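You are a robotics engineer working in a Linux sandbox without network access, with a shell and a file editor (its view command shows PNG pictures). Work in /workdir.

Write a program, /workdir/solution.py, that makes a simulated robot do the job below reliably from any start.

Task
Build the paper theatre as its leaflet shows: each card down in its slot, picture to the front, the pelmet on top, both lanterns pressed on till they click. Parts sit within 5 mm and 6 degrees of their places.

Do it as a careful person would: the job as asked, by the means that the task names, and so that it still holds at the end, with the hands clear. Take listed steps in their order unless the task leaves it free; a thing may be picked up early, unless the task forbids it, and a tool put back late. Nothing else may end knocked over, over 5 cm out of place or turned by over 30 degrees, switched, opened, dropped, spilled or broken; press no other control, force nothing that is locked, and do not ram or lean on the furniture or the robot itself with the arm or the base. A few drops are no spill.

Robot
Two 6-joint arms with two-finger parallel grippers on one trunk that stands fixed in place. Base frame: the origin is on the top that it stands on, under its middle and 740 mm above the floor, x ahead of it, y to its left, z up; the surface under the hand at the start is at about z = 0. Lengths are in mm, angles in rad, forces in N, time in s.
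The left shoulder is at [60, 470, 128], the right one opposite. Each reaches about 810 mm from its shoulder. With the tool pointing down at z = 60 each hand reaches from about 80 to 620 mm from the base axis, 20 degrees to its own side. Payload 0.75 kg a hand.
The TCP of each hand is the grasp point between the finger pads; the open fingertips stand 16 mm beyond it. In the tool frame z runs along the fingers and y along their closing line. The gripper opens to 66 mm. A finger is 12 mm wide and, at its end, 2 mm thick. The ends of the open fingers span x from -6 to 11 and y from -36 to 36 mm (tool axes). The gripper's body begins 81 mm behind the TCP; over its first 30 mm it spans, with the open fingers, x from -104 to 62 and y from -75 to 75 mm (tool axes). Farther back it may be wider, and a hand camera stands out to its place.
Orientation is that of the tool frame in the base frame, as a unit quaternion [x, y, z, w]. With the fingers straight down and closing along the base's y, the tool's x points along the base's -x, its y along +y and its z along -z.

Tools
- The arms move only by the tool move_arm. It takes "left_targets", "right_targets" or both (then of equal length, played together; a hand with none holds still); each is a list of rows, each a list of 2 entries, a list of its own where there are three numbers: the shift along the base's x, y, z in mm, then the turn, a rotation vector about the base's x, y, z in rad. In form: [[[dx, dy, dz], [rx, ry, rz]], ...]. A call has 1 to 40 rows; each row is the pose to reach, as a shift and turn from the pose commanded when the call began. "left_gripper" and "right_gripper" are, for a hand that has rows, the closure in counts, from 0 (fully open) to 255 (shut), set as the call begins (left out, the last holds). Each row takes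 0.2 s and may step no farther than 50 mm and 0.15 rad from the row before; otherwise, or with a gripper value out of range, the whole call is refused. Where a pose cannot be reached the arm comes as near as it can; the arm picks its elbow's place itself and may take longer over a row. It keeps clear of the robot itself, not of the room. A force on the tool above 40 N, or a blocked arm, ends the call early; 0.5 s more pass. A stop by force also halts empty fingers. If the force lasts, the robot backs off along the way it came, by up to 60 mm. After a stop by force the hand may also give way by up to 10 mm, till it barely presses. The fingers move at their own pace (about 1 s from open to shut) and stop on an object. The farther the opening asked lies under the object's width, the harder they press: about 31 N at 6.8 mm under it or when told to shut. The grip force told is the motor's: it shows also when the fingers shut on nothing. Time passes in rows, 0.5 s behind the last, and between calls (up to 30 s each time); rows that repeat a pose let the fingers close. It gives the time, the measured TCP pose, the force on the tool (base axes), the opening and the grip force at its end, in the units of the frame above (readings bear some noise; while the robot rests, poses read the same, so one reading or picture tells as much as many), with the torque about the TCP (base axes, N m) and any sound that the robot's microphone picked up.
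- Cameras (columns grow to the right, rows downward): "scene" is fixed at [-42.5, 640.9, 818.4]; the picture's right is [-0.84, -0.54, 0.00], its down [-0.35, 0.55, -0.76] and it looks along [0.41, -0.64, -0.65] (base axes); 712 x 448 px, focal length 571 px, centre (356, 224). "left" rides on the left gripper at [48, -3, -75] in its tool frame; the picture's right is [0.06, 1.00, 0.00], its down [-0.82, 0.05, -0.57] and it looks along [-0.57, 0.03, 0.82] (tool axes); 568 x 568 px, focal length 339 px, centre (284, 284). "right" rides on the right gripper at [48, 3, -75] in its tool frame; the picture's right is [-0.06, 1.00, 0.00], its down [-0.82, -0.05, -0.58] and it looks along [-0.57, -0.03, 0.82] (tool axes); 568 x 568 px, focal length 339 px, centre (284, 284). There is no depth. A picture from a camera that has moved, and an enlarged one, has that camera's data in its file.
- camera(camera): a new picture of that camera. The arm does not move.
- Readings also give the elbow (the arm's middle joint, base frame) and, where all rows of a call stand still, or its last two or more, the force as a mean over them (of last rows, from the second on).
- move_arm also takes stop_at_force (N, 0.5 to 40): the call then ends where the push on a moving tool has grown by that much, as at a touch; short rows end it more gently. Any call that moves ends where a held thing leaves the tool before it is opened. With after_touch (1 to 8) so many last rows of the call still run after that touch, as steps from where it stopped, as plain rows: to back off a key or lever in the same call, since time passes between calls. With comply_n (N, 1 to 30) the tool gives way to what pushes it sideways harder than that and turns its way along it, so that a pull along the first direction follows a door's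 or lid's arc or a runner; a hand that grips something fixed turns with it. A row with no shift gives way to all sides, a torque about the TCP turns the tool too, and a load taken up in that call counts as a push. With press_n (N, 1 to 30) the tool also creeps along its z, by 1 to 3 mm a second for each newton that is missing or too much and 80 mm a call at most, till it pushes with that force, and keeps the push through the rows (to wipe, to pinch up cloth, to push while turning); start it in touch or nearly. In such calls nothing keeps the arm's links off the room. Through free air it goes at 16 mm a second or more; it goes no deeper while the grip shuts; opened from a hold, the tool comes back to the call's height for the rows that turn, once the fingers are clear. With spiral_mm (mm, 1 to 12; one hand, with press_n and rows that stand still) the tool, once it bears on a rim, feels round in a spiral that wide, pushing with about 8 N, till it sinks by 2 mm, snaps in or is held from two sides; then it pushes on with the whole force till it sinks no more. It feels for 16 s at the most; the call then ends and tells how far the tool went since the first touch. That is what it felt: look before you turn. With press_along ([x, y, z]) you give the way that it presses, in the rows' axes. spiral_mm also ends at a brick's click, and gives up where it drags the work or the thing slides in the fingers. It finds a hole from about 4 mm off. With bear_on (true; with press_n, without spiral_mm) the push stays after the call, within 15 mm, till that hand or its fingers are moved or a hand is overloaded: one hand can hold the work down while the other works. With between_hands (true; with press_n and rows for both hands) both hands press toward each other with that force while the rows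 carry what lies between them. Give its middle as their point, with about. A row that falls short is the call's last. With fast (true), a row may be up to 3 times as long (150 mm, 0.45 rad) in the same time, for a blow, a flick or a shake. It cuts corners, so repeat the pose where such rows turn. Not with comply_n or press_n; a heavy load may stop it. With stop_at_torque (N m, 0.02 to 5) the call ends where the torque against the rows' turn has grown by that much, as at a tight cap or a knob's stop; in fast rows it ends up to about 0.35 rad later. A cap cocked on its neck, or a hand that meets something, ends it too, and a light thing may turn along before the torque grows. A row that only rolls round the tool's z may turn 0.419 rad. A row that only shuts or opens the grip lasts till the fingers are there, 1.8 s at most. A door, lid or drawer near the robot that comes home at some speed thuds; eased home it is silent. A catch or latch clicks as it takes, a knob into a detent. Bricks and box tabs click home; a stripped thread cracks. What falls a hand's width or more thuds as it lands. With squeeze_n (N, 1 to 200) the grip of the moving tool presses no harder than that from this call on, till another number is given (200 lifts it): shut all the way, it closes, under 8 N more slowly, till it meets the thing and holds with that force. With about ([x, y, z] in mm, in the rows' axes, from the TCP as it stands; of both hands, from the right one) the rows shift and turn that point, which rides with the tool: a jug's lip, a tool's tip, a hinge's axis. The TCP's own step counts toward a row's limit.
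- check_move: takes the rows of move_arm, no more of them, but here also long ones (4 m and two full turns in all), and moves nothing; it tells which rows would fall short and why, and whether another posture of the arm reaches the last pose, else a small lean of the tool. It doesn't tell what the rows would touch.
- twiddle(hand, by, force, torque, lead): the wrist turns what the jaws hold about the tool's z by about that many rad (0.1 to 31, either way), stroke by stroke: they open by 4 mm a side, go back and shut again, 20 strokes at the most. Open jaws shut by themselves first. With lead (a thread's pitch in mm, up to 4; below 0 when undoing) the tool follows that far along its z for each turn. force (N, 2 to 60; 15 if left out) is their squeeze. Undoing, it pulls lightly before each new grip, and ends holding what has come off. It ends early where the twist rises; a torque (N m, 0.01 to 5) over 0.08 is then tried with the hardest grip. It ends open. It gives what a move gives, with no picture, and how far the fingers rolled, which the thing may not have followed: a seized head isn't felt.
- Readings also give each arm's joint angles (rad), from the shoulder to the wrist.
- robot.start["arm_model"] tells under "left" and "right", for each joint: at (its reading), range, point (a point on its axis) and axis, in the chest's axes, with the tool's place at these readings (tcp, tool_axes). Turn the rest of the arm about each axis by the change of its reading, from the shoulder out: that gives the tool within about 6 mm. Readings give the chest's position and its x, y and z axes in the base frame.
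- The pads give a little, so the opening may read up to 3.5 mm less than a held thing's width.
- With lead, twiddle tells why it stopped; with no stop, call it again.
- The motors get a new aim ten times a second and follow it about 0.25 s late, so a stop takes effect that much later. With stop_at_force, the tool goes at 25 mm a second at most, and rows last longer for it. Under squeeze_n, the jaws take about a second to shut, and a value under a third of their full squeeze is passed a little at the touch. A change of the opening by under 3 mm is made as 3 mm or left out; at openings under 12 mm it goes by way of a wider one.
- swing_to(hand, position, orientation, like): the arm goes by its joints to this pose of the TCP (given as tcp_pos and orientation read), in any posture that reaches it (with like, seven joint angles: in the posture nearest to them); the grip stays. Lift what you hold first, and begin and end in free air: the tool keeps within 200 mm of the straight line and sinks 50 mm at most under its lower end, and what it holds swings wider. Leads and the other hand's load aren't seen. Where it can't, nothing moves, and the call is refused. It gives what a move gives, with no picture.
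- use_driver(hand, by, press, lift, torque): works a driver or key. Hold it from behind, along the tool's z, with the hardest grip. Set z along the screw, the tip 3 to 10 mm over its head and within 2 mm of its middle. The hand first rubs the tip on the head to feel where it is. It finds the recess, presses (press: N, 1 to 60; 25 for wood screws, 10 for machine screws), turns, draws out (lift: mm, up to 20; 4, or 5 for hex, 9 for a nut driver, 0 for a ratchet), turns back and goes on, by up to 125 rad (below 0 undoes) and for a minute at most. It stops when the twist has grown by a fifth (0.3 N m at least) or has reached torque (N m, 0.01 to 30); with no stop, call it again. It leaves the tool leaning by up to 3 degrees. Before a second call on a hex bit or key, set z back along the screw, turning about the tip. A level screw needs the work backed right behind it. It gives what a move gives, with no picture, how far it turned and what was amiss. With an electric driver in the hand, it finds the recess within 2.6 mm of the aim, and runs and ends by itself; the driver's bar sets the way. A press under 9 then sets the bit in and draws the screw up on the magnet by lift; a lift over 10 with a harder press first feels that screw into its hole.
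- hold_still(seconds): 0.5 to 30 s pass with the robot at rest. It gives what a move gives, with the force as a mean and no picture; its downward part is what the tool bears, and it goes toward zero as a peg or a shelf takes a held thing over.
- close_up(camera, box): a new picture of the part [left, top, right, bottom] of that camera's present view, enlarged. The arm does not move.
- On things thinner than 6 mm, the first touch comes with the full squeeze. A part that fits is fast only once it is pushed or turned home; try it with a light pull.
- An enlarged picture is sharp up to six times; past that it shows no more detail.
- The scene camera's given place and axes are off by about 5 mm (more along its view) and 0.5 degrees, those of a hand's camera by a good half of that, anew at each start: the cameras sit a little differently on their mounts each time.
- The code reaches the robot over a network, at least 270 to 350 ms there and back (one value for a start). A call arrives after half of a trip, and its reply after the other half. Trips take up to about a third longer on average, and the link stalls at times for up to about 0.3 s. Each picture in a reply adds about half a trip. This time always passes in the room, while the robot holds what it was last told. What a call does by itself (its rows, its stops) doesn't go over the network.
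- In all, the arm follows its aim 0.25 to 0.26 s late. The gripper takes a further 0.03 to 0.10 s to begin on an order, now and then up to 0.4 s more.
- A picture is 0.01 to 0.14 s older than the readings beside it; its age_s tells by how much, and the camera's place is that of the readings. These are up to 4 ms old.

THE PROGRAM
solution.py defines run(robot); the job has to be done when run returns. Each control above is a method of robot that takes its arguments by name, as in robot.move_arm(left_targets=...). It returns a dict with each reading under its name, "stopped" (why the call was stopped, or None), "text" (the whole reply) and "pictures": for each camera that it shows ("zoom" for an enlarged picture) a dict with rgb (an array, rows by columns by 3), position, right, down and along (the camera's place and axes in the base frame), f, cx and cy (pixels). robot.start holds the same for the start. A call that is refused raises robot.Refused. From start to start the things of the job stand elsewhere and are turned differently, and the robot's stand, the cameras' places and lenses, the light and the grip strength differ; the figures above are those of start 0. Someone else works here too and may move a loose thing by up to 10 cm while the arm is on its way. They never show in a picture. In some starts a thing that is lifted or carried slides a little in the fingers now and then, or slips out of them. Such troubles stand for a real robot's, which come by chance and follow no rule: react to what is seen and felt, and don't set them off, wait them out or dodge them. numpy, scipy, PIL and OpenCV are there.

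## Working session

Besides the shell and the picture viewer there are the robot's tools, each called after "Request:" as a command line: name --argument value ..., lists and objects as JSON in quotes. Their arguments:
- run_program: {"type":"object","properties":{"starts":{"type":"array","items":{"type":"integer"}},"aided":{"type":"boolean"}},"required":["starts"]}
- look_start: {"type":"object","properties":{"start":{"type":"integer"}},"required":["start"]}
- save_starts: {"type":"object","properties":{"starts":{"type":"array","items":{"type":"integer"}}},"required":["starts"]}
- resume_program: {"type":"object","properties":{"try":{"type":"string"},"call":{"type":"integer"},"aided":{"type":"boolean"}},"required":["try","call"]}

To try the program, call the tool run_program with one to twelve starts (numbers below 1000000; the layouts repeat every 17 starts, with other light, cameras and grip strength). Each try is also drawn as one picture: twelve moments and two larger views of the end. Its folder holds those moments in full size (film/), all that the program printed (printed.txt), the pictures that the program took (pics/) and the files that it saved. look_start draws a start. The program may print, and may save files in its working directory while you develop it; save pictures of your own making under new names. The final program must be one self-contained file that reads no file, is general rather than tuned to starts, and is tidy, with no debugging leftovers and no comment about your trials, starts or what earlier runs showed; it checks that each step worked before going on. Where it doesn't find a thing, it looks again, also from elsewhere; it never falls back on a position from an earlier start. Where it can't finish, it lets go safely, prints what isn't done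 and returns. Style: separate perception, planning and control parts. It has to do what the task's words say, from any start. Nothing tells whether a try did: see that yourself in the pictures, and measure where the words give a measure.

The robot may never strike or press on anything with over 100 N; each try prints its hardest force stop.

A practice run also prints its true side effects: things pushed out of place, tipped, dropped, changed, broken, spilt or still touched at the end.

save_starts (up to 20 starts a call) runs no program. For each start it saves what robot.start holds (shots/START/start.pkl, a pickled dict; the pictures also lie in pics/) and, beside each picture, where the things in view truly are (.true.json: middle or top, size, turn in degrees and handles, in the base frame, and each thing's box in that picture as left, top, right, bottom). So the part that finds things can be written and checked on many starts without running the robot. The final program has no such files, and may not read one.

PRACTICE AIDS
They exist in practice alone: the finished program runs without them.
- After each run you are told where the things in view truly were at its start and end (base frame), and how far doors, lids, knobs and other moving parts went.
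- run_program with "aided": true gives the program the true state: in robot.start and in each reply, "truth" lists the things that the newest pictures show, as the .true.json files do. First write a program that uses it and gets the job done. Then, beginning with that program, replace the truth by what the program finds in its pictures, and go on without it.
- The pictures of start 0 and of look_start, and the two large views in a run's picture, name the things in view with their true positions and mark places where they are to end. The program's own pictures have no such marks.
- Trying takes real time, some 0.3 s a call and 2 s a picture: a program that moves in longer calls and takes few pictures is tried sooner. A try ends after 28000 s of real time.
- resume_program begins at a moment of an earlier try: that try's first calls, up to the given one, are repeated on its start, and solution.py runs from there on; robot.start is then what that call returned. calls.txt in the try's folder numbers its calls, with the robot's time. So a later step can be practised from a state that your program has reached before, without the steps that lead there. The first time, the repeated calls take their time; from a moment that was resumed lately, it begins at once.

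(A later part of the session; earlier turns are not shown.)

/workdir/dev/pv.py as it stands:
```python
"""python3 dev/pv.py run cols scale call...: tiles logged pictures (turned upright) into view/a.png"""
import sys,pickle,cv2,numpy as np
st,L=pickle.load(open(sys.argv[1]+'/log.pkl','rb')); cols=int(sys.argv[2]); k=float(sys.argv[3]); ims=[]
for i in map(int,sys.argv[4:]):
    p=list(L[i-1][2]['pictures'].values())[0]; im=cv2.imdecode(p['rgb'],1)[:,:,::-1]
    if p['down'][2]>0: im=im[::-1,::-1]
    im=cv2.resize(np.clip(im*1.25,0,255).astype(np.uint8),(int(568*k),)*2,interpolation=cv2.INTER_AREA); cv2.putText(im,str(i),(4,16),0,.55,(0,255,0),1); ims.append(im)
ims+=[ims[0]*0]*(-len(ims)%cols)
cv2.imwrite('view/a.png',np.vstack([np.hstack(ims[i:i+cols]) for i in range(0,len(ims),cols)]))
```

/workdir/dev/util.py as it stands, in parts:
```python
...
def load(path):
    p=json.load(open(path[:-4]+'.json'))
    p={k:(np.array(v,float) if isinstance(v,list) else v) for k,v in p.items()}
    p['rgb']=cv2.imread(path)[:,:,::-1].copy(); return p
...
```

View /workdir/runs/030_start26/film.png

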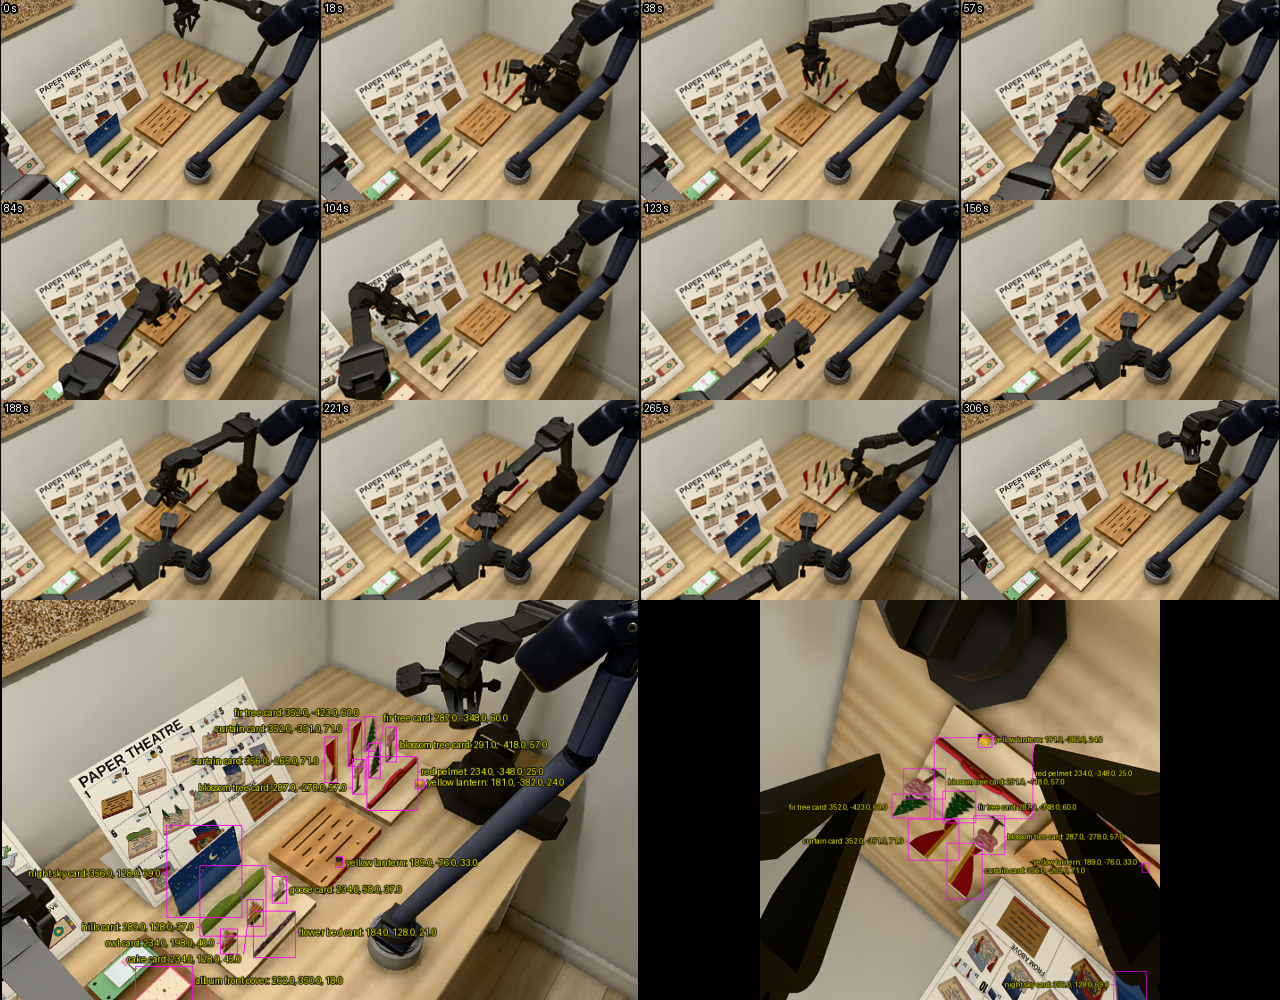

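```bash
cd /workdir && cat > dev/slides.py <<'EOF'
import glob,re,sys,numpy as np,pickle
np.set_printoptions(precision=1,suppress=True,linewidth=200)
num=lambda t:[float(x) for x in re.findall(r'-?\d+\.?\d*',t)]
n=0
for d in sorted(sum((glob.glob(f'runs/{r}_start*') for r in sys.argv[1:]),[])):
    try: L=[re.match(r'\[(\d+)\]\s+(.*)',l) for l in open(d+'/notes.txt')]
    except FileNotFoundError: continue
    L=[(int(m[1]),m[2]) for m in L if m]; first=False;k=0
    for i,(c,t) in enumerate(L):
        if t.startswith('plan '): w=t.split(); name=' '.join(w[1:w.index('tilt')]) if 'tilt' in w else t[:20]
        if t.startswith('gripped'): first=True;k+=1;g=num(t)
        if t.startswith('held') and first:
            first=False; v=num(t); n+=1
            if np.hypot(*v[1:3])>3.6 or abs(v[3])>3.5: print(d[5:],k,name,np.array(v),'grip',np.array(g))
        if 'left the tool' in t or 'slipped' in t: print(d[5:],k,name,t[:90])
print(n,'carries')
EOF
python3 dev/slides.py 022 023 024 025 026 027 028 029 030 | cut -c1-170; python3 - <<'EOF'
import pickle,glob
from collections import Counter
for d in sorted(glob.glob('/workdir/runs/0[23]*_start*')):
    try: st,L=pickle.load(open(d+'/log.pkl','rb'))
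    except Exception: continue
    o=[(i+1,k,v) for i,(n,a,r) in enumerate(L) for k,v in r.items() if 'out of reach' in k]
    h=Counter(str(r.get('heard'))[:40] for n,a,r in L if r.get('heard') and 'click' not in str(r.get('heard')) and 'snap' not in str(r.get('heard')))
    if o or h: print(d[14:],len(o),[ (i,k[:5],str(v)[:70]) for i,k,v in o[:2]],dict(h))
EOF
```

```text
023_start14 1 lantern right [ 0.2 -1.1 -0.5 -4.2  0.   0.   0.9] grip [14.8 -0.3  0.4  2.2  0.4  0.1 -0.2]
024_start14 3 lantern right TROUBLE the right arm was stopped in row 3 (right hand): the held thing left the tool; the
024_start15 1 lantern right TROUBLE the right arm was stopped in row 3 (right hand): the held thing left the tool; the
024_start15 4 pelmet right [ 0.  -2.6 -3.9 -0.4 -0.  -0.   1. ] grip [10.4 -1.7 -0.3  1.4 -0.2 -0.2 -0.5]
024_start2 1 lantern right TROUBLE the right arm was stopped in row 3 (right hand): the held thing left the tool; the
024_start5 2 lantern right TROUBLE the right arm was stopped in row 3 (right hand): the held thing left the tool; the
024_start6 1 lantern right TROUBLE the right arm was stopped in row 5 (right hand): the held thing left the tool; the
027_start0 5 flower bed right [ 0.  -0.6  0.7  4.9  0.  -0.   0.6] grip [ 1.9 -3.7  1.5  0.8  0.3 -0.2 -0.2]
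027_start0 22 pelmet right [ 0.   4.4  1.7 -0.2  0.   0.   0.9] grip [10.2  0.1  0.9  1.3 -0.6  0.2 -0.3]
027_start3 14 right curtain right [ 0.  -7.6 -4.1 -0.3  0.   0.   0.9] grip [ 2.1 -0.9  0.8  2.  -0.1 -0.1  0.3]
027_start3 15 pelmet right [ 0.   3.2  2.5 -0.4 -0.  -0.   0.8] grip [10.5  0.   0.5  2.2  0.2 -0.7  0.2]
027_start3 16 pelmet right [  0.  -12.2   5.    0.4   0.    0.    0.9] grip [10.1  0.  -0.9  0.3 -1.6 -0.2 -1.3]
027_start4 15 left curtain right [ 0.  -3.8 -1.6 -0.4  0.   0.   1. ] grip [ 2.3  0.3  0.3  2.3 -0.6  1.4  0.8]
027_start4 16 right curtain right [ 0.  -4.2 -0.1 -0.3  0.  -0.   0.9] grip [ 2.3 -0.2  0.2  1.8 -0.8  1.2  0.2]
027_start6 14 right curtain right [ 0.  -5.1 -1.5 -0.1  0.   0.   0.9] grip [ 2.2 -1.1 -0.4  0.6 -0.2  0.1 -0.5]
027_start6 15 pelmet right [-0.   7.6  3.8 -0.3  0.   0.   0.6] grip [10.2  0.5  0.3  1.4 -0.2 -0.8 -0.7]
028_start5 3 pelmet right [-0.6  3.3 -7.  -0.2 -0.3 -0.3  1. ] grip [10.3 -0.2 -0.4  0.5  0.4 -0.9 -0.6]
029_start20 2 lantern right [-0.7 -0.7 -0.7 -3.6  0.   0.   0.9] grip [14.8 -0.9 -0.5  1.5  0.1 -0.   0.1]
029_start21 12 blossom tree right [ 0.2 -1.7 -5.2  0.4 -0.1  0.1  1. ] grip [ 2.2 -0.1 -0.5  1.8  0.5 -0.9  0.3]
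029_start21 16 right curtain right [-0.8 -1.7 -4.4 -0.3  0.2  0.2  0.9] grip [ 2.2  0.1  0.1  1.1 -0.9  1.1  0.3]
029_start23 1 lantern right [-0.3 -1.3 -0.8 -5.2  0.   0.   0.9] grip [15.   0.   0.2  1.2 -0.1  0.  -0.3]
029_start23 9 fir tree right [ 0.5 -1.5 -5.5 -0.5 -0.   0.2  1. ] grip [ 2.3  0.   0.3  1.9 -0.2 -0.6 -0.9]
029_start24 13 left curtain right [-0.8 -0.  -6.5 -0.4  0.1 -0.2  1. ] grip [ 2.2  0.3 -0.4  2.1 -0.7  1.2 -0.5]
030_start28 16 pelmet right FAULT the right arm was stopped in row 5 (right hand): the held thing left the tool; the c
030_start30 1 lantern right [-0.4 -2.  -1.2 -7.7  0.   0.   0.9] grip [15.1  0.4  0.3  1.6 -0.2 -0.4  0.1]
030_start30 9 fir tree right [ 0.  -0.1 -6.3 -0.5 -0.   0.   0.9] grip [ 2.3 -1.2 -0.   2.5 -0.2 -0.4 -0.4]
030_start30 11 blossom tree right [-0.  -1.8 -4.1 -0.8  0.  -0.   1. ] grip [ 2.3 -0.5  0.5  1.4 -0.2 -0.4 -0.2]
030_start32 1 lantern right [-0.4 -0.9 -0.9 -4.3  0.   0.   0.9] grip [15.   0.2  0.4  0.2  0.1 -0.4 -0.2]
030_start32 3 lantern right [-0.6 -1.2 -0.4 -4.3  0.   0.   0.9] grip [14.8  0.  -0.5  1.3 -0.1 -0.3 -0.1]
030_start32 5 goose right [-0.   1.3 -0.4  3.8  0.   0.   0.9] grip [ 2.2 -1.4  0.4  0.2  0.1 -0.3 -0.8]
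030_start32 13 night sky left [ 0.   6.5 -3.4  2.8 -0.   0.   1. ] grip [ 2.  -0.3  0.3  3.2 -0.5 -0.8  0.7]
030_start33 11 blossom tree right [ 0.  -1.3 -4.8 -0.3 -0.   0.   0.9] grip [ 2.3  0.  -0.   2.3 -0.2 -0.6 -0.4]
030_start33 13 left curtain right [-0.  -2.3 -4.2 -0.6  0.  -0.   0.9] grip [ 2.1  0.  -0.6  0.3 -0.5  1.2 -0.8]
357 carries
030_start26 20 [(107, 'right', "row 4 (row 4: the arm would meet the robot's body; short by 6.0 mm and"), (109, 'right', "row 1 (row 1: the arm would meet the robot's body; short by 22.0 mm an")] {}
```

```bash
cd /workdir && python3 dev/pv.py runs/030_start28 3 0.8 627 629 632
```

```text
(no output)
```

View /workdir/view/a.png

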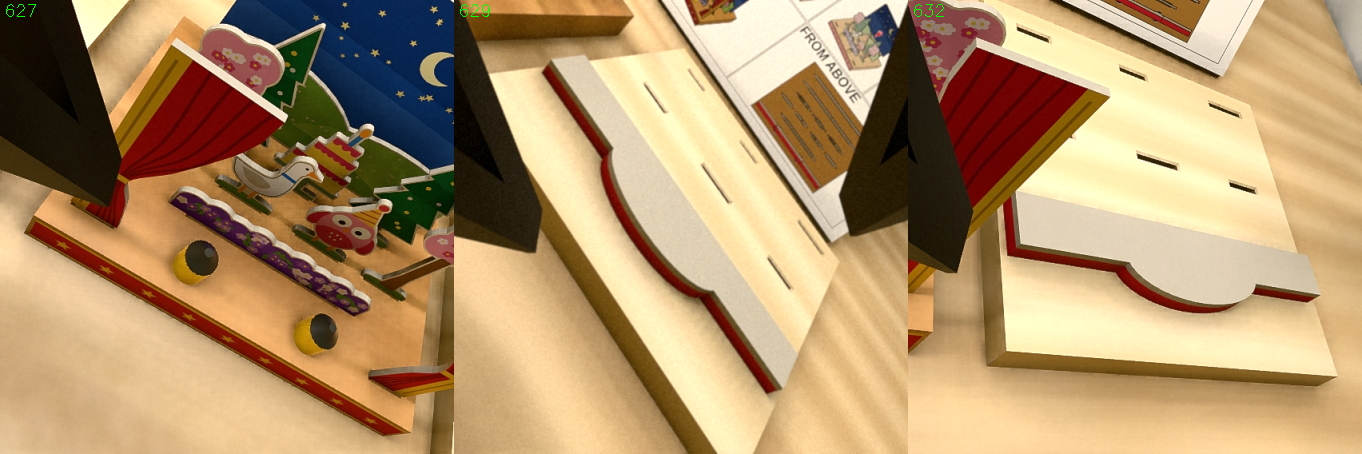

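```bash
cd /workdir && ls && wc -l src/*.py && cat src/0_head.py src/a_geometry.py src/b_chain.py src/c_solid.py src/d_kit.py
```

```text
dev
pics
runs
shots
solution.py
src
start0
view
    11 src/0_head.py
    56 src/a_geometry.py
    41 src/b_chain.py
    79 src/c_solid.py
   205 src/d_kit.py
   163 src/e_vision.py
   204 src/f_percept.py
   110 src/f_percept2.py
   326 src/g_plan.py
   189 src/h_control.py
   170 src/i_crew.py
   479 src/j_job.py
   122 src/k_build.py
  2155 total
"""Builds the paper theatre: lanterns, cards and pelmet, in the order of its leaflet."""
import functools
import itertools
from dataclasses import dataclass, replace

import cv2
import numpy as np
from scipy.optimize import least_squares, minimize
from scipy.spatial import ConvexHull
from scipy.spatial.distance import cdist
from scipy.spatial.transform import Rotation
# ======================================================================================================
# Geometry: poses are 4 x 4 matrices, lengths in mm, angles in rad
# ======================================================================================================

X, Y, Z = np.eye(3)


def turn(rotvec):
    return cv2.Rodrigues(np.asarray(rotvec, float))[0]


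def rotvec_of(rotation):
    return Rotation.from_matrix(rotation).as_rotvec()


def pose(position=(0, 0, 0), rotation=np.eye(3)):
    matrix = np.eye(4)
    matrix[:3, :3], matrix[:3, 3] = rotation, position
    return matrix


def twist(six):
    """The pose given by a shift and a rotation vector."""
    return pose(six[:3], turn(six[3:]))


def inverse(matrix):
    return pose(-matrix[:3, :3].T @ matrix[:3, 3], matrix[:3, :3].T)


def apply(matrix, points):
    return np.asarray(points, float) @ matrix[:3, :3].T + matrix[:3, 3]


def nudged(matrix, six):
    """The pose shifted along, and turned about, the outer frame's axes."""
    return pose(matrix[:3, 3] + six[:3], turn(six[3:]) @ matrix[:3, :3])


def shifted(matrix, shift):
    return pose(matrix[:3, 3] + shift, matrix[:3, :3])


def gap(start, end):
    """The nudge that leads from one pose to another."""
    return np.r_[end[:3, 3] - start[:3, 3], rotvec_of(end[:3, :3] @ start[:3, :3].T)]


def unit(vectors):
    vectors = np.asarray(vectors, float)
    return vectors / np.maximum(np.linalg.norm(vectors, axis=-1, keepdims=True), 1e-9)


def spread(shift, angle_deg):
    """Six standard deviations: of a shift in mm and of a turn in degrees."""
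    return np.r_[np.broadcast_to(shift, 3), np.radians(np.broadcast_to(angle_deg, 3))].astype(float)
class Chain:
    """The kinematics of one arm, as its motors read it."""

    def __init__(self, model, chest):
        moving = [i for i, axis in enumerate(model['axis']) if np.any(axis)]
        self.moving = moving
        self.rest = np.array(model['at'])[moving]
        self.limits = np.array(model['range'])[moving]
        self.points = apply(chest, np.array(model['point'])[moving])
        self.axes = unit(np.array(model['axis'])[moving]) @ chest[:3, :3].T
        self.home = chest @ pose(model['tcp'], Rotation.from_matrix(np.array(model['tool_axes']).T).as_matrix())

    def walk(self, joints):
        """The tool's pose, and each joint's place and axis."""
        carry, points, axes = np.eye(4), [], []
        for point, axis, angle in zip(self.points, self.axes, joints - self.rest):
            points.append(apply(carry, point))
            axes.append(carry[:3, :3] @ axis)
            rotation = turn(axis * angle)
            carry = carry @ pose(point - rotation @ point, rotation)
        return carry @ self.home, np.array(points), np.array(axes)

    def forward(self, joints):
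        return self.walk(joints)[0]

    def jacobian(self, joints):
        tool, points, axes = self.walk(joints)
        return tool, np.c_[np.cross(axes, tool[:3, 3] - points), axes].T

    def solve(self, target, seed):
        """The joint angles near the seed that reach the target, or None."""
        joints, scale = np.array(seed, float), np.r_[1, 1, 1, 200, 200, 200]
        for _ in range(40):
            tool, jacobian = self.jacobian(joints)
            error, jacobian = gap(tool, target) * scale, jacobian * scale[:, None]
            if np.abs(error).max() < 0.01:
                return joints
            step = np.linalg.solve(jacobian.T @ jacobian + np.eye(6), jacobian.T @ error)
            step *= min(1.0, 0.3 / np.abs(step).max())
            joints = np.clip(joints + step, self.limits[:, 0], self.limits[:, 1])
        return None
@dataclass
class Solid:
    """A convex body."""
    planes: np.ndarray
    corners: np.ndarray

    @staticmethod
    def round(points):
        hull = ConvexHull(np.asarray(points, float))
        return Solid(np.unique(hull.equations.round(3), axis=0), hull.points[hull.vertices])

    def moved(self, matrix):
        return Solid(self.planes @ inverse(matrix), apply(matrix, self.corners))

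    def skin(self, step):
        """Points along the body's edges and across its faces."""
        pairs = {tuple(sorted(pair)) for face in ConvexHull(self.corners).simplices
                 for pair in itertools.combinations(face, 2)}
        points = np.r_[self.corners, Edges.of([self.corners[list(pair)] for pair in pairs], step).points]
        return points[np.unique((points / step).round(), axis=0, return_index=True)[1]]

    def distance(self, points, limit):
        """How far the nearest of the points is, up to the limit."""
        near = points[((points > self.corners.min(0) - limit) & (points < self.corners.max(0) + limit)).all(1)]
        return (near @ self.planes[:, :3].T + self.planes[:, 3]).max(1).min(initial=limit)

    def hides(self, eye, points, margin):
        """Whether the body, grown by the margin, stands between the eye and each point."""
        room = margin - self.planes[:, :3] @ eye - self.planes[:, 3]
        rate = (points - eye) @ self.planes[:, :3].T
        crossing = room / np.where(np.abs(rate) < 1e-9, 1e-9, rate)
        enters = np.where(rate < 0, crossing, 0).max(1)
        leaves = np.where(rate >= 0, crossing, 1).min(1)
        return np.maximum(enters, 0) < np.minimum(leaves, 1)


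def box(x, y, z):
    return np.array(list(itertools.product(x, y, z)), float)


PAINT, GREEN, HUE = range(3)    # the tones of a picture: its darkest channel, its green, and green against red


@dataclass
class Edges:
    """Points on edges, with the edges' directions. Seen from outside, the side that is darker in the edge's tone
    lies to the left."""
    points: np.ndarray
    along: np.ndarray
    floor: np.ndarray
    tone: np.ndarray

    @staticmethod
    def of(lines, step, floor=0.0, tone=PAINT):
        """Samples polylines. The floor is the share of the bright side's tone under which all counts as dark."""
        points, along = [], []
        for line in lines:
            line = np.asarray(line, float)
            for start, end in zip(line, line[1:]):
                count = max(1, round(np.linalg.norm(end - start) / step))
                points += [start + (end - start) * (i + 0.5) / count for i in range(count)]
                along += [unit(end - start)] * count
        return Edges(np.array(points), np.array(along), np.full(len(points), floor), np.full(len(points), tone))

    def __add__(self, other):
        return Edges(*map(np.concatenate, zip(vars(self).values(), vars(other).values())))

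    def __getitem__(self, chosen):
        return Edges(*(column[chosen] for column in vars(self).values()))

    def __len__(self):
        return len(self.points)

    def seen_from(self, eye, solids, margin=1.0):
        hidden = [solid.hides(eye, self.points, margin) for solid in solids]
        return ~np.any(hidden, axis=0) if hidden else np.ones(len(self), bool)

    def moved(self, matrix):
        return replace(self, points=apply(matrix, self.points), along=self.along @ matrix[:3, :3].T)
# ======================================================================================================
# The kit and the hand. A card's frame lies at the middle of its shoulders, with its picture toward -x.
# Outlines are given as (right, up) on the picture; a board's frame lies at the middle of its top.
# ======================================================================================================

TAB_DEPTH = 12.0
STAGE_TOP, RACK_TOP = 22.0, 16.0


def on_face(line, x):
    return np.array([(x, -right, up) for right, up in line], float)


def closed(line):
    return line + line[:1]


def symmetric(right_half):
    return closed(right_half + [(-right, up) for right, up in right_half[::-1]])


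def grass(half_width):
    return [(half_width, 0), (half_width, 3), (half_width - 4, 5.2)]


def star(right, up, radius):
    angles = np.arange(11) * np.pi / 5
    return list([right, up] + np.c_[np.sin(angles), np.cos(angles)] * radius * np.resize([1, 0.42], (11, 1)))


def ring(radius, height):
    angles = np.arange(32) * np.pi / 16
    return np.c_[radius * np.cos(angles), radius * np.sin(angles), np.full(32, height)]


class Card:
    """A kind of card: its painted outlines, the length of its tab and where fingertips may take it."""
    foot, depth = -Z * TAB_DEPTH, TAB_DEPTH    # its lowest point, and how far that goes in
    tilts, yaws = np.radians(range(0, 49, 8)), [0.0]
    slip = spread([0.03, 2, 3], [10, 0.02, 0.02])    # how far from where it is thought to be it may sit in the fingers

    def __init__(self, name, paint, tab, grips, thickness=3.0):
        self.name, self.tab, self.grips, self.thickness = name, tab, on_face(grips, 0), thickness
        self.opening = thickness + (11 if grips[0][1] < 90 and thickness < 5 else 20)
        outline = np.vstack(paint)
        self.height = outline[:, 1].max()
        self.edges = Edges.of([on_face(line, -self.thickness / 2) for line in paint], np.ptp(outline, axis=0).sum() / 70)
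        faces = np.r_[on_face(outline, -self.thickness / 2), on_face(outline, self.thickness / 2)]
        self.solid = Solid.round(faces)
        self.skin = np.r_[self.solid.skin(8), box([0], [-tab / 2, 0, tab / 2], [-TAB_DEPTH])]
        tab_line = [(-tab / 2, 0), (-tab / 2, -TAB_DEPTH), (tab / 2, -TAB_DEPTH), (tab / 2, 0)]
        self.border = Edges.of([on_face(line, 0) for line in (paint[0], tab_line)], 0.5).points

    def edges_from(self, eye):
        """The edges that show from a point in the card's frame."""
        return self.edges


class Pelmet(Card):
    """The thick card with a groove in its underside. Its red reaches round its top and ends as far as a seam."""
    OUTLINE = symmetric([(99.6, -9.35), (99.6, 13.7), (42.8, 13.7), (37.8, 20.1), (29.9, 24.7), (19.9, 27.6), (8, 29.3)])
    TRIM = [[(100, 9.65), (-100, 9.65)], [(-100, 11.6), (100, 11.6)], star(21.9, 16.6, 3.5), star(-21.9, 16.6, 3.5)]
    SEAM = 7.2    # behind the face
    slip = spread([1.5, 2, 3], [10, 0.5, 0.5])

    def __init__(self):
        super().__init__('pelmet', [self.OUTLINE] + self.TRIM, 200, [(0, 8)], 11.0)
        face = -self.thickness / 2
        rim = [on_face(self.OUTLINE[:-1], face)]
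        self.rim = Edges.of(rim, 4, tone=GREEN) + Edges.of([rim[0][:2], rim[0][-2:]], 1.5, tone=GREEN)
        self.trim = Edges.of([on_face(line, face) for line in self.TRIM + [self.OUTLINE[-2:]]], 6, tone=GREEN)
        self.crest = Solid.round(np.r_[rim[0][2:-2], rim[0][2:-2] + X * self.thickness])

    def edges_from(self, eye):
        facing = ((eye - self.rim.points) * np.cross(X, self.rim.along)).sum(1) > 0
        edges = self.trim + self.rim[~facing] + self.rim[facing].moved(pose(X * self.SEAM))
        return edges[edges.seen_from(eye, [self.crest], -0.2)]


FLOWER_BED = Card('flower bed', [symmetric([
    (56, 0), (56, 11), (53.6, 15.7), (48, 17.8), (42.7, 16), (39.5, 18.8), (36, 19.7), (32.5, 18.8), (29.4, 16.1),
    (24, 17.8), (18.6, 16.1), (15.5, 18.8), (12, 19.7), (8.5, 18.8), (5.4, 16.1), (1.5, 17.6)])],
    90, [(0, 7), (-24, 7), (24, 7)])
GOOSE = Card('goose', [
    [(-5, 5.8), (-12, 5.2), (-16, 3), (-16, 0)] + grass(16) + [(3, 5.9), (2.9, 11.6), (5, 12.4), (9.7, 15.6), (12.1, 21),
     (12.6, 27), (11.6, 34), (11.3, 41), (11.9, 45), (18.4, 46.4), (13.2, 48.9), (11.7, 51.4), (8.8, 52.4), (5.3, 50.7),
     (3.2, 47), (3.4, 38), (3, 30.6), (1.4, 27.8), (-4, 26.6), (-12, 26.3), (-18.6, 27.1), (-16.3, 20.4), (-12.2, 15.1),
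     (-4.9, 11.6), (-5, 5.8)],
    closed([(-13, 23.6), (-9, 18.5), (-4, 16.3), (0, 16), (3.5, 18), (5, 21.3), (2, 23.5), (-4, 24.7)]),
    [(1.1, 11.3), (1.1, 5.9), (-3.1, 5.9), (-3.1, 11.3)]],
    24, [(7.5, 30)])
OWL = Card('owl', [symmetric(grass(16) + [
    (6.1, 5.7), (6.1, 9.4), (10, 12.5), (12.6, 17.2), (14.5, 15.9), (17.5, 16), (19.2, 19.5), (18.7, 24), (16.3, 29),
    (12.8, 31.2), (10.8, 35.2), (6.8, 39.2), (1.1, 53.3), (2.4, 55.5), (1.2, 57.7)])],
    26, [(0, 32)])
CAKE = Card('cake', [symmetric([
    (13, 0), (13, 3), (3, 3), (3, 11.8), (20, 11.8), (20, 15), (17, 15), (17, 29.7), (12, 29.7), (12, 42.7),
    (7.5, 42.7), (7.5, 52.7), (1.3, 52.7), (1.3, 62), (2, 65.5), (0.7, 68.5)])],
    20, [(0, 38)])
HILLS = Card('hills', [closed([
    (-84, 0), (84, 0), (84, 38.7), (73, 42.2), (60, 44.8), (45, 45.8), (30, 44.7), (16, 41.5), (4, 37), (-6, 44),
    (-17, 49.3), (-30, 52.8), (-42, 53.7), (-56, 52.5), (-70, 48.2), (-84, 40)])],
    130, [(-42, 40), (45, 32), (-60, 38), (62, 32)])
FIR = Card('fir tree', [symmetric(grass(16.2) + [
    (3, 6), (3, 15.3), (22.6, 16.8), (11.2, 34.2), (19.2, 35), (9.9, 51.5), (15.2, 52.2), (7.8, 67.8), (10.7, 68.3),
    (0.1, 99.8)])],
    28, [(0, 72)])
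BLOSSOM = Card('blossom tree', [closed([(-4.7, 5.9), (-10.2, 5.2), (-14.2, 3), (-14.2, 0)] + grass(14.2) + [
    (4.7, 5.9), (3.2, 20), (3.1, 50.4), (9.3, 50), (14.3, 51.8), (17.8, 57), (17.8, 62.7), (14.7, 68.3), (14.2, 76),
    (15.8, 79.5), (16.2, 85.2), (13, 90.4), (7.4, 93.3), (2.4, 92.5), (-1.9, 89.9), (-7.6, 90), (-11.9, 88.8),
    (-15.9, 85.2), (-16.9, 79.5), (-15.2, 74), (-14.9, 67), (-17.8, 60.8), (-17.6, 55.2), (-14.4, 50.2), (-8.8, 48),
    (-3.1, 49), (-3.2, 20)])],
    22, [(0, 74), (0, 80)])
SKY = Card('night sky', [symmetric([(84, 0), (84, 111), (82, 116), (77, 118)])], 150, [(0, 98), (-45, 98), (45, 98)])
DRAPE = [(-11.2, 0), (11.2, 0), (9.5, 12), (7, 25), (3, 36), (2.4, 40), (2.7, 44), (5.5, 51), (13, 66), (20, 84),
         (24.5, 98), (26.6, 109), (26.8, 122), (-11.2, 122)]
LEFT_CURTAIN = Card('left curtain', [closed(DRAPE)], 18, [(5, 102)])
RIGHT_CURTAIN = Card('right curtain', [closed([(-right, up) for right, up in DRAPE[::-1]])], 18, [(-5, 102)])
PELMET = Pelmet()
PELMET_SLOT, PELMET_PLACE = (-35, 0, 0), (-60, 0, LEFT_CURTAIN.height)
CURTAIN_SPAN = 156.0    # between the middles of the curtains' tops


class Lantern:
    """Its frame lies at the middle of its base, with z toward its cap."""
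    name, thickness, opening, height = 'lantern', 16.0, 28.0, 21.0
    foot, depth = np.zeros(3), 8.0
    grips, tilts, yaws = [Z * 5.0], [0.0], np.radians(range(0, 360, 30))
    body = np.r_[ring(8, 0), ring(8, 14.1)]
    cap = [np.r_[ring(8, 14.1), ring(3.6, 18.5)], np.r_[ring(3.6, 18.5), ring(2, 21)]]
    solid = Solid.round(np.r_[body[::4], cap[1][32::4]])
    skin, edges = solid.corners, Edges.of([ring(9, 2), ring(9, 12)], 2)


LANTERN = Lantern()

# The leaflet's cards in its order: the kind, its rack and its slot there, and its slot on the stage.
CARD_STEPS = [
    (FLOWER_BED, 0, (-85, 0), (-36, 0)),
    (GOOSE, 0, (-35, -70), (-12, 25)),
    (OWL, 0, (-35, 70), (-12, -25)),
    (CAKE, 0, (-35, 0), (12, 0)),
    (HILLS, 0, (20, 0), (36, 0)),
    (FIR, 1, (20, 0), (12, 50)),
    (FIR, 1, (85, -75), (12, -50)),
    (BLOSSOM, 1, (20, 70), (-12, 70)),
    (BLOSSOM, 1, (20, -70), (-12, -70)),
    (SKY, 0, (85, 0), (60, 0)),
    (LEFT_CURTAIN, 1, (85, 5), (-60, 83)),
    (RIGHT_CURTAIN, 1, (85, 75), (-60, -83)),
]
PEGS, PEG_RADIUS = [(-60, 34), (-60, -34)], 3.0


def slot_rim(card, x, y):
    half = card.tab / 2
    sides = [[(x + sign * 2.9, y - sign * half, 0), (x + sign * 2.9, y + sign * half, 0)] for sign in (1, -1)]
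    ends = [[(x + sign * across, y + sign * (half + 1.8), 0) for across in (1.5, -1.5)] for sign in (1, -1)]
    return Edges.of(sides, min(6, card.tab / 6), floor=0.55) + Edges.of(ends, 1.5, floor=0.55)


class Board:
    """The stage or a rack."""

    def __init__(self, name, depth, width, height):
        self.name, self.height = name, height
        x, y = depth / 2, width / 2
        self.rim = Edges.of([closed([(-x, -y, 0), (-x, y, 0), (x, y, 0), (x, -y, 0)])], 7)
        self.solid = Solid.round(box([-x, x], [-y, y], [-height, 0]))


STAGE = Board('stage', 150, 206, STAGE_TOP)
SLOT_RIMS = functools.reduce(Edges.__add__, [slot_rim(card, *slot) for card, _, _, slot in CARD_STEPS])
RACK = Board('rack', 200, 210, RACK_TOP)

# The hand, in the tool's frame. A finger's y is counted from its place at the opening.
FINGERTIP = np.array([2.6, -0.6, 16])
FINGER_LINES = [[(13.4, 13.6, -12), (7.9, 2.5, 14.5)], [(6, 0.05, 16), (-1.5, 0.05, 15.8)],
                [(-2.83, 0.21, 14), (-22.4, 5.62, -40)]]
FINGER = Solid.round(np.r_[box([-2.3, 7.6], [0, 2], [16]), box([-23, 21], [5.6, 25], [-40]),
                           box([-28, 28], [7, 26], [-52]), box([-22, 22], [8, 26], [-74])])
HAND_BODY = [Solid.round(box(*sides)) for sides in (
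    ([-26, 24], [-77, 77], [-100, -74]), ([-112, -35], [-30, 30], [-142, -97]), ([-40, 36], [-36, 36], [-230, -100]))]
HAND_CAMERA = Solid.round(box([20, 64], [-14, 14], [-94, -72]))
FINGER_SKIN = FINGER.skin(5)
BODY_SKIN = np.vstack([solid.skin(12) for solid in HAND_BODY + [HAND_CAMERA]])
MIRROR = np.diag([1.0, -1, 1, 1])


def finger_edges(opening):
    lines = [np.array(line) + Y * opening / 2 for line in FINGER_LINES]
    return Edges.of(lines + [apply(MIRROR, line[::-1]) for line in lines], 2)


def finger_solids(tool, opening):
    return [FINGER.moved(tool @ side @ pose(Y * opening / 2)) for side in (np.eye(4), MIRROR)]


def hand_solids(tool, opening):
    return finger_solids(tool, opening) + [solid.moved(tool) for solid in HAND_BODY + [HAND_CAMERA]]


def hand_skin(opening):
    finger = FINGER_SKIN + Y * opening / 2
    return np.r_[finger, apply(MIRROR, finger), BODY_SKIN]
```

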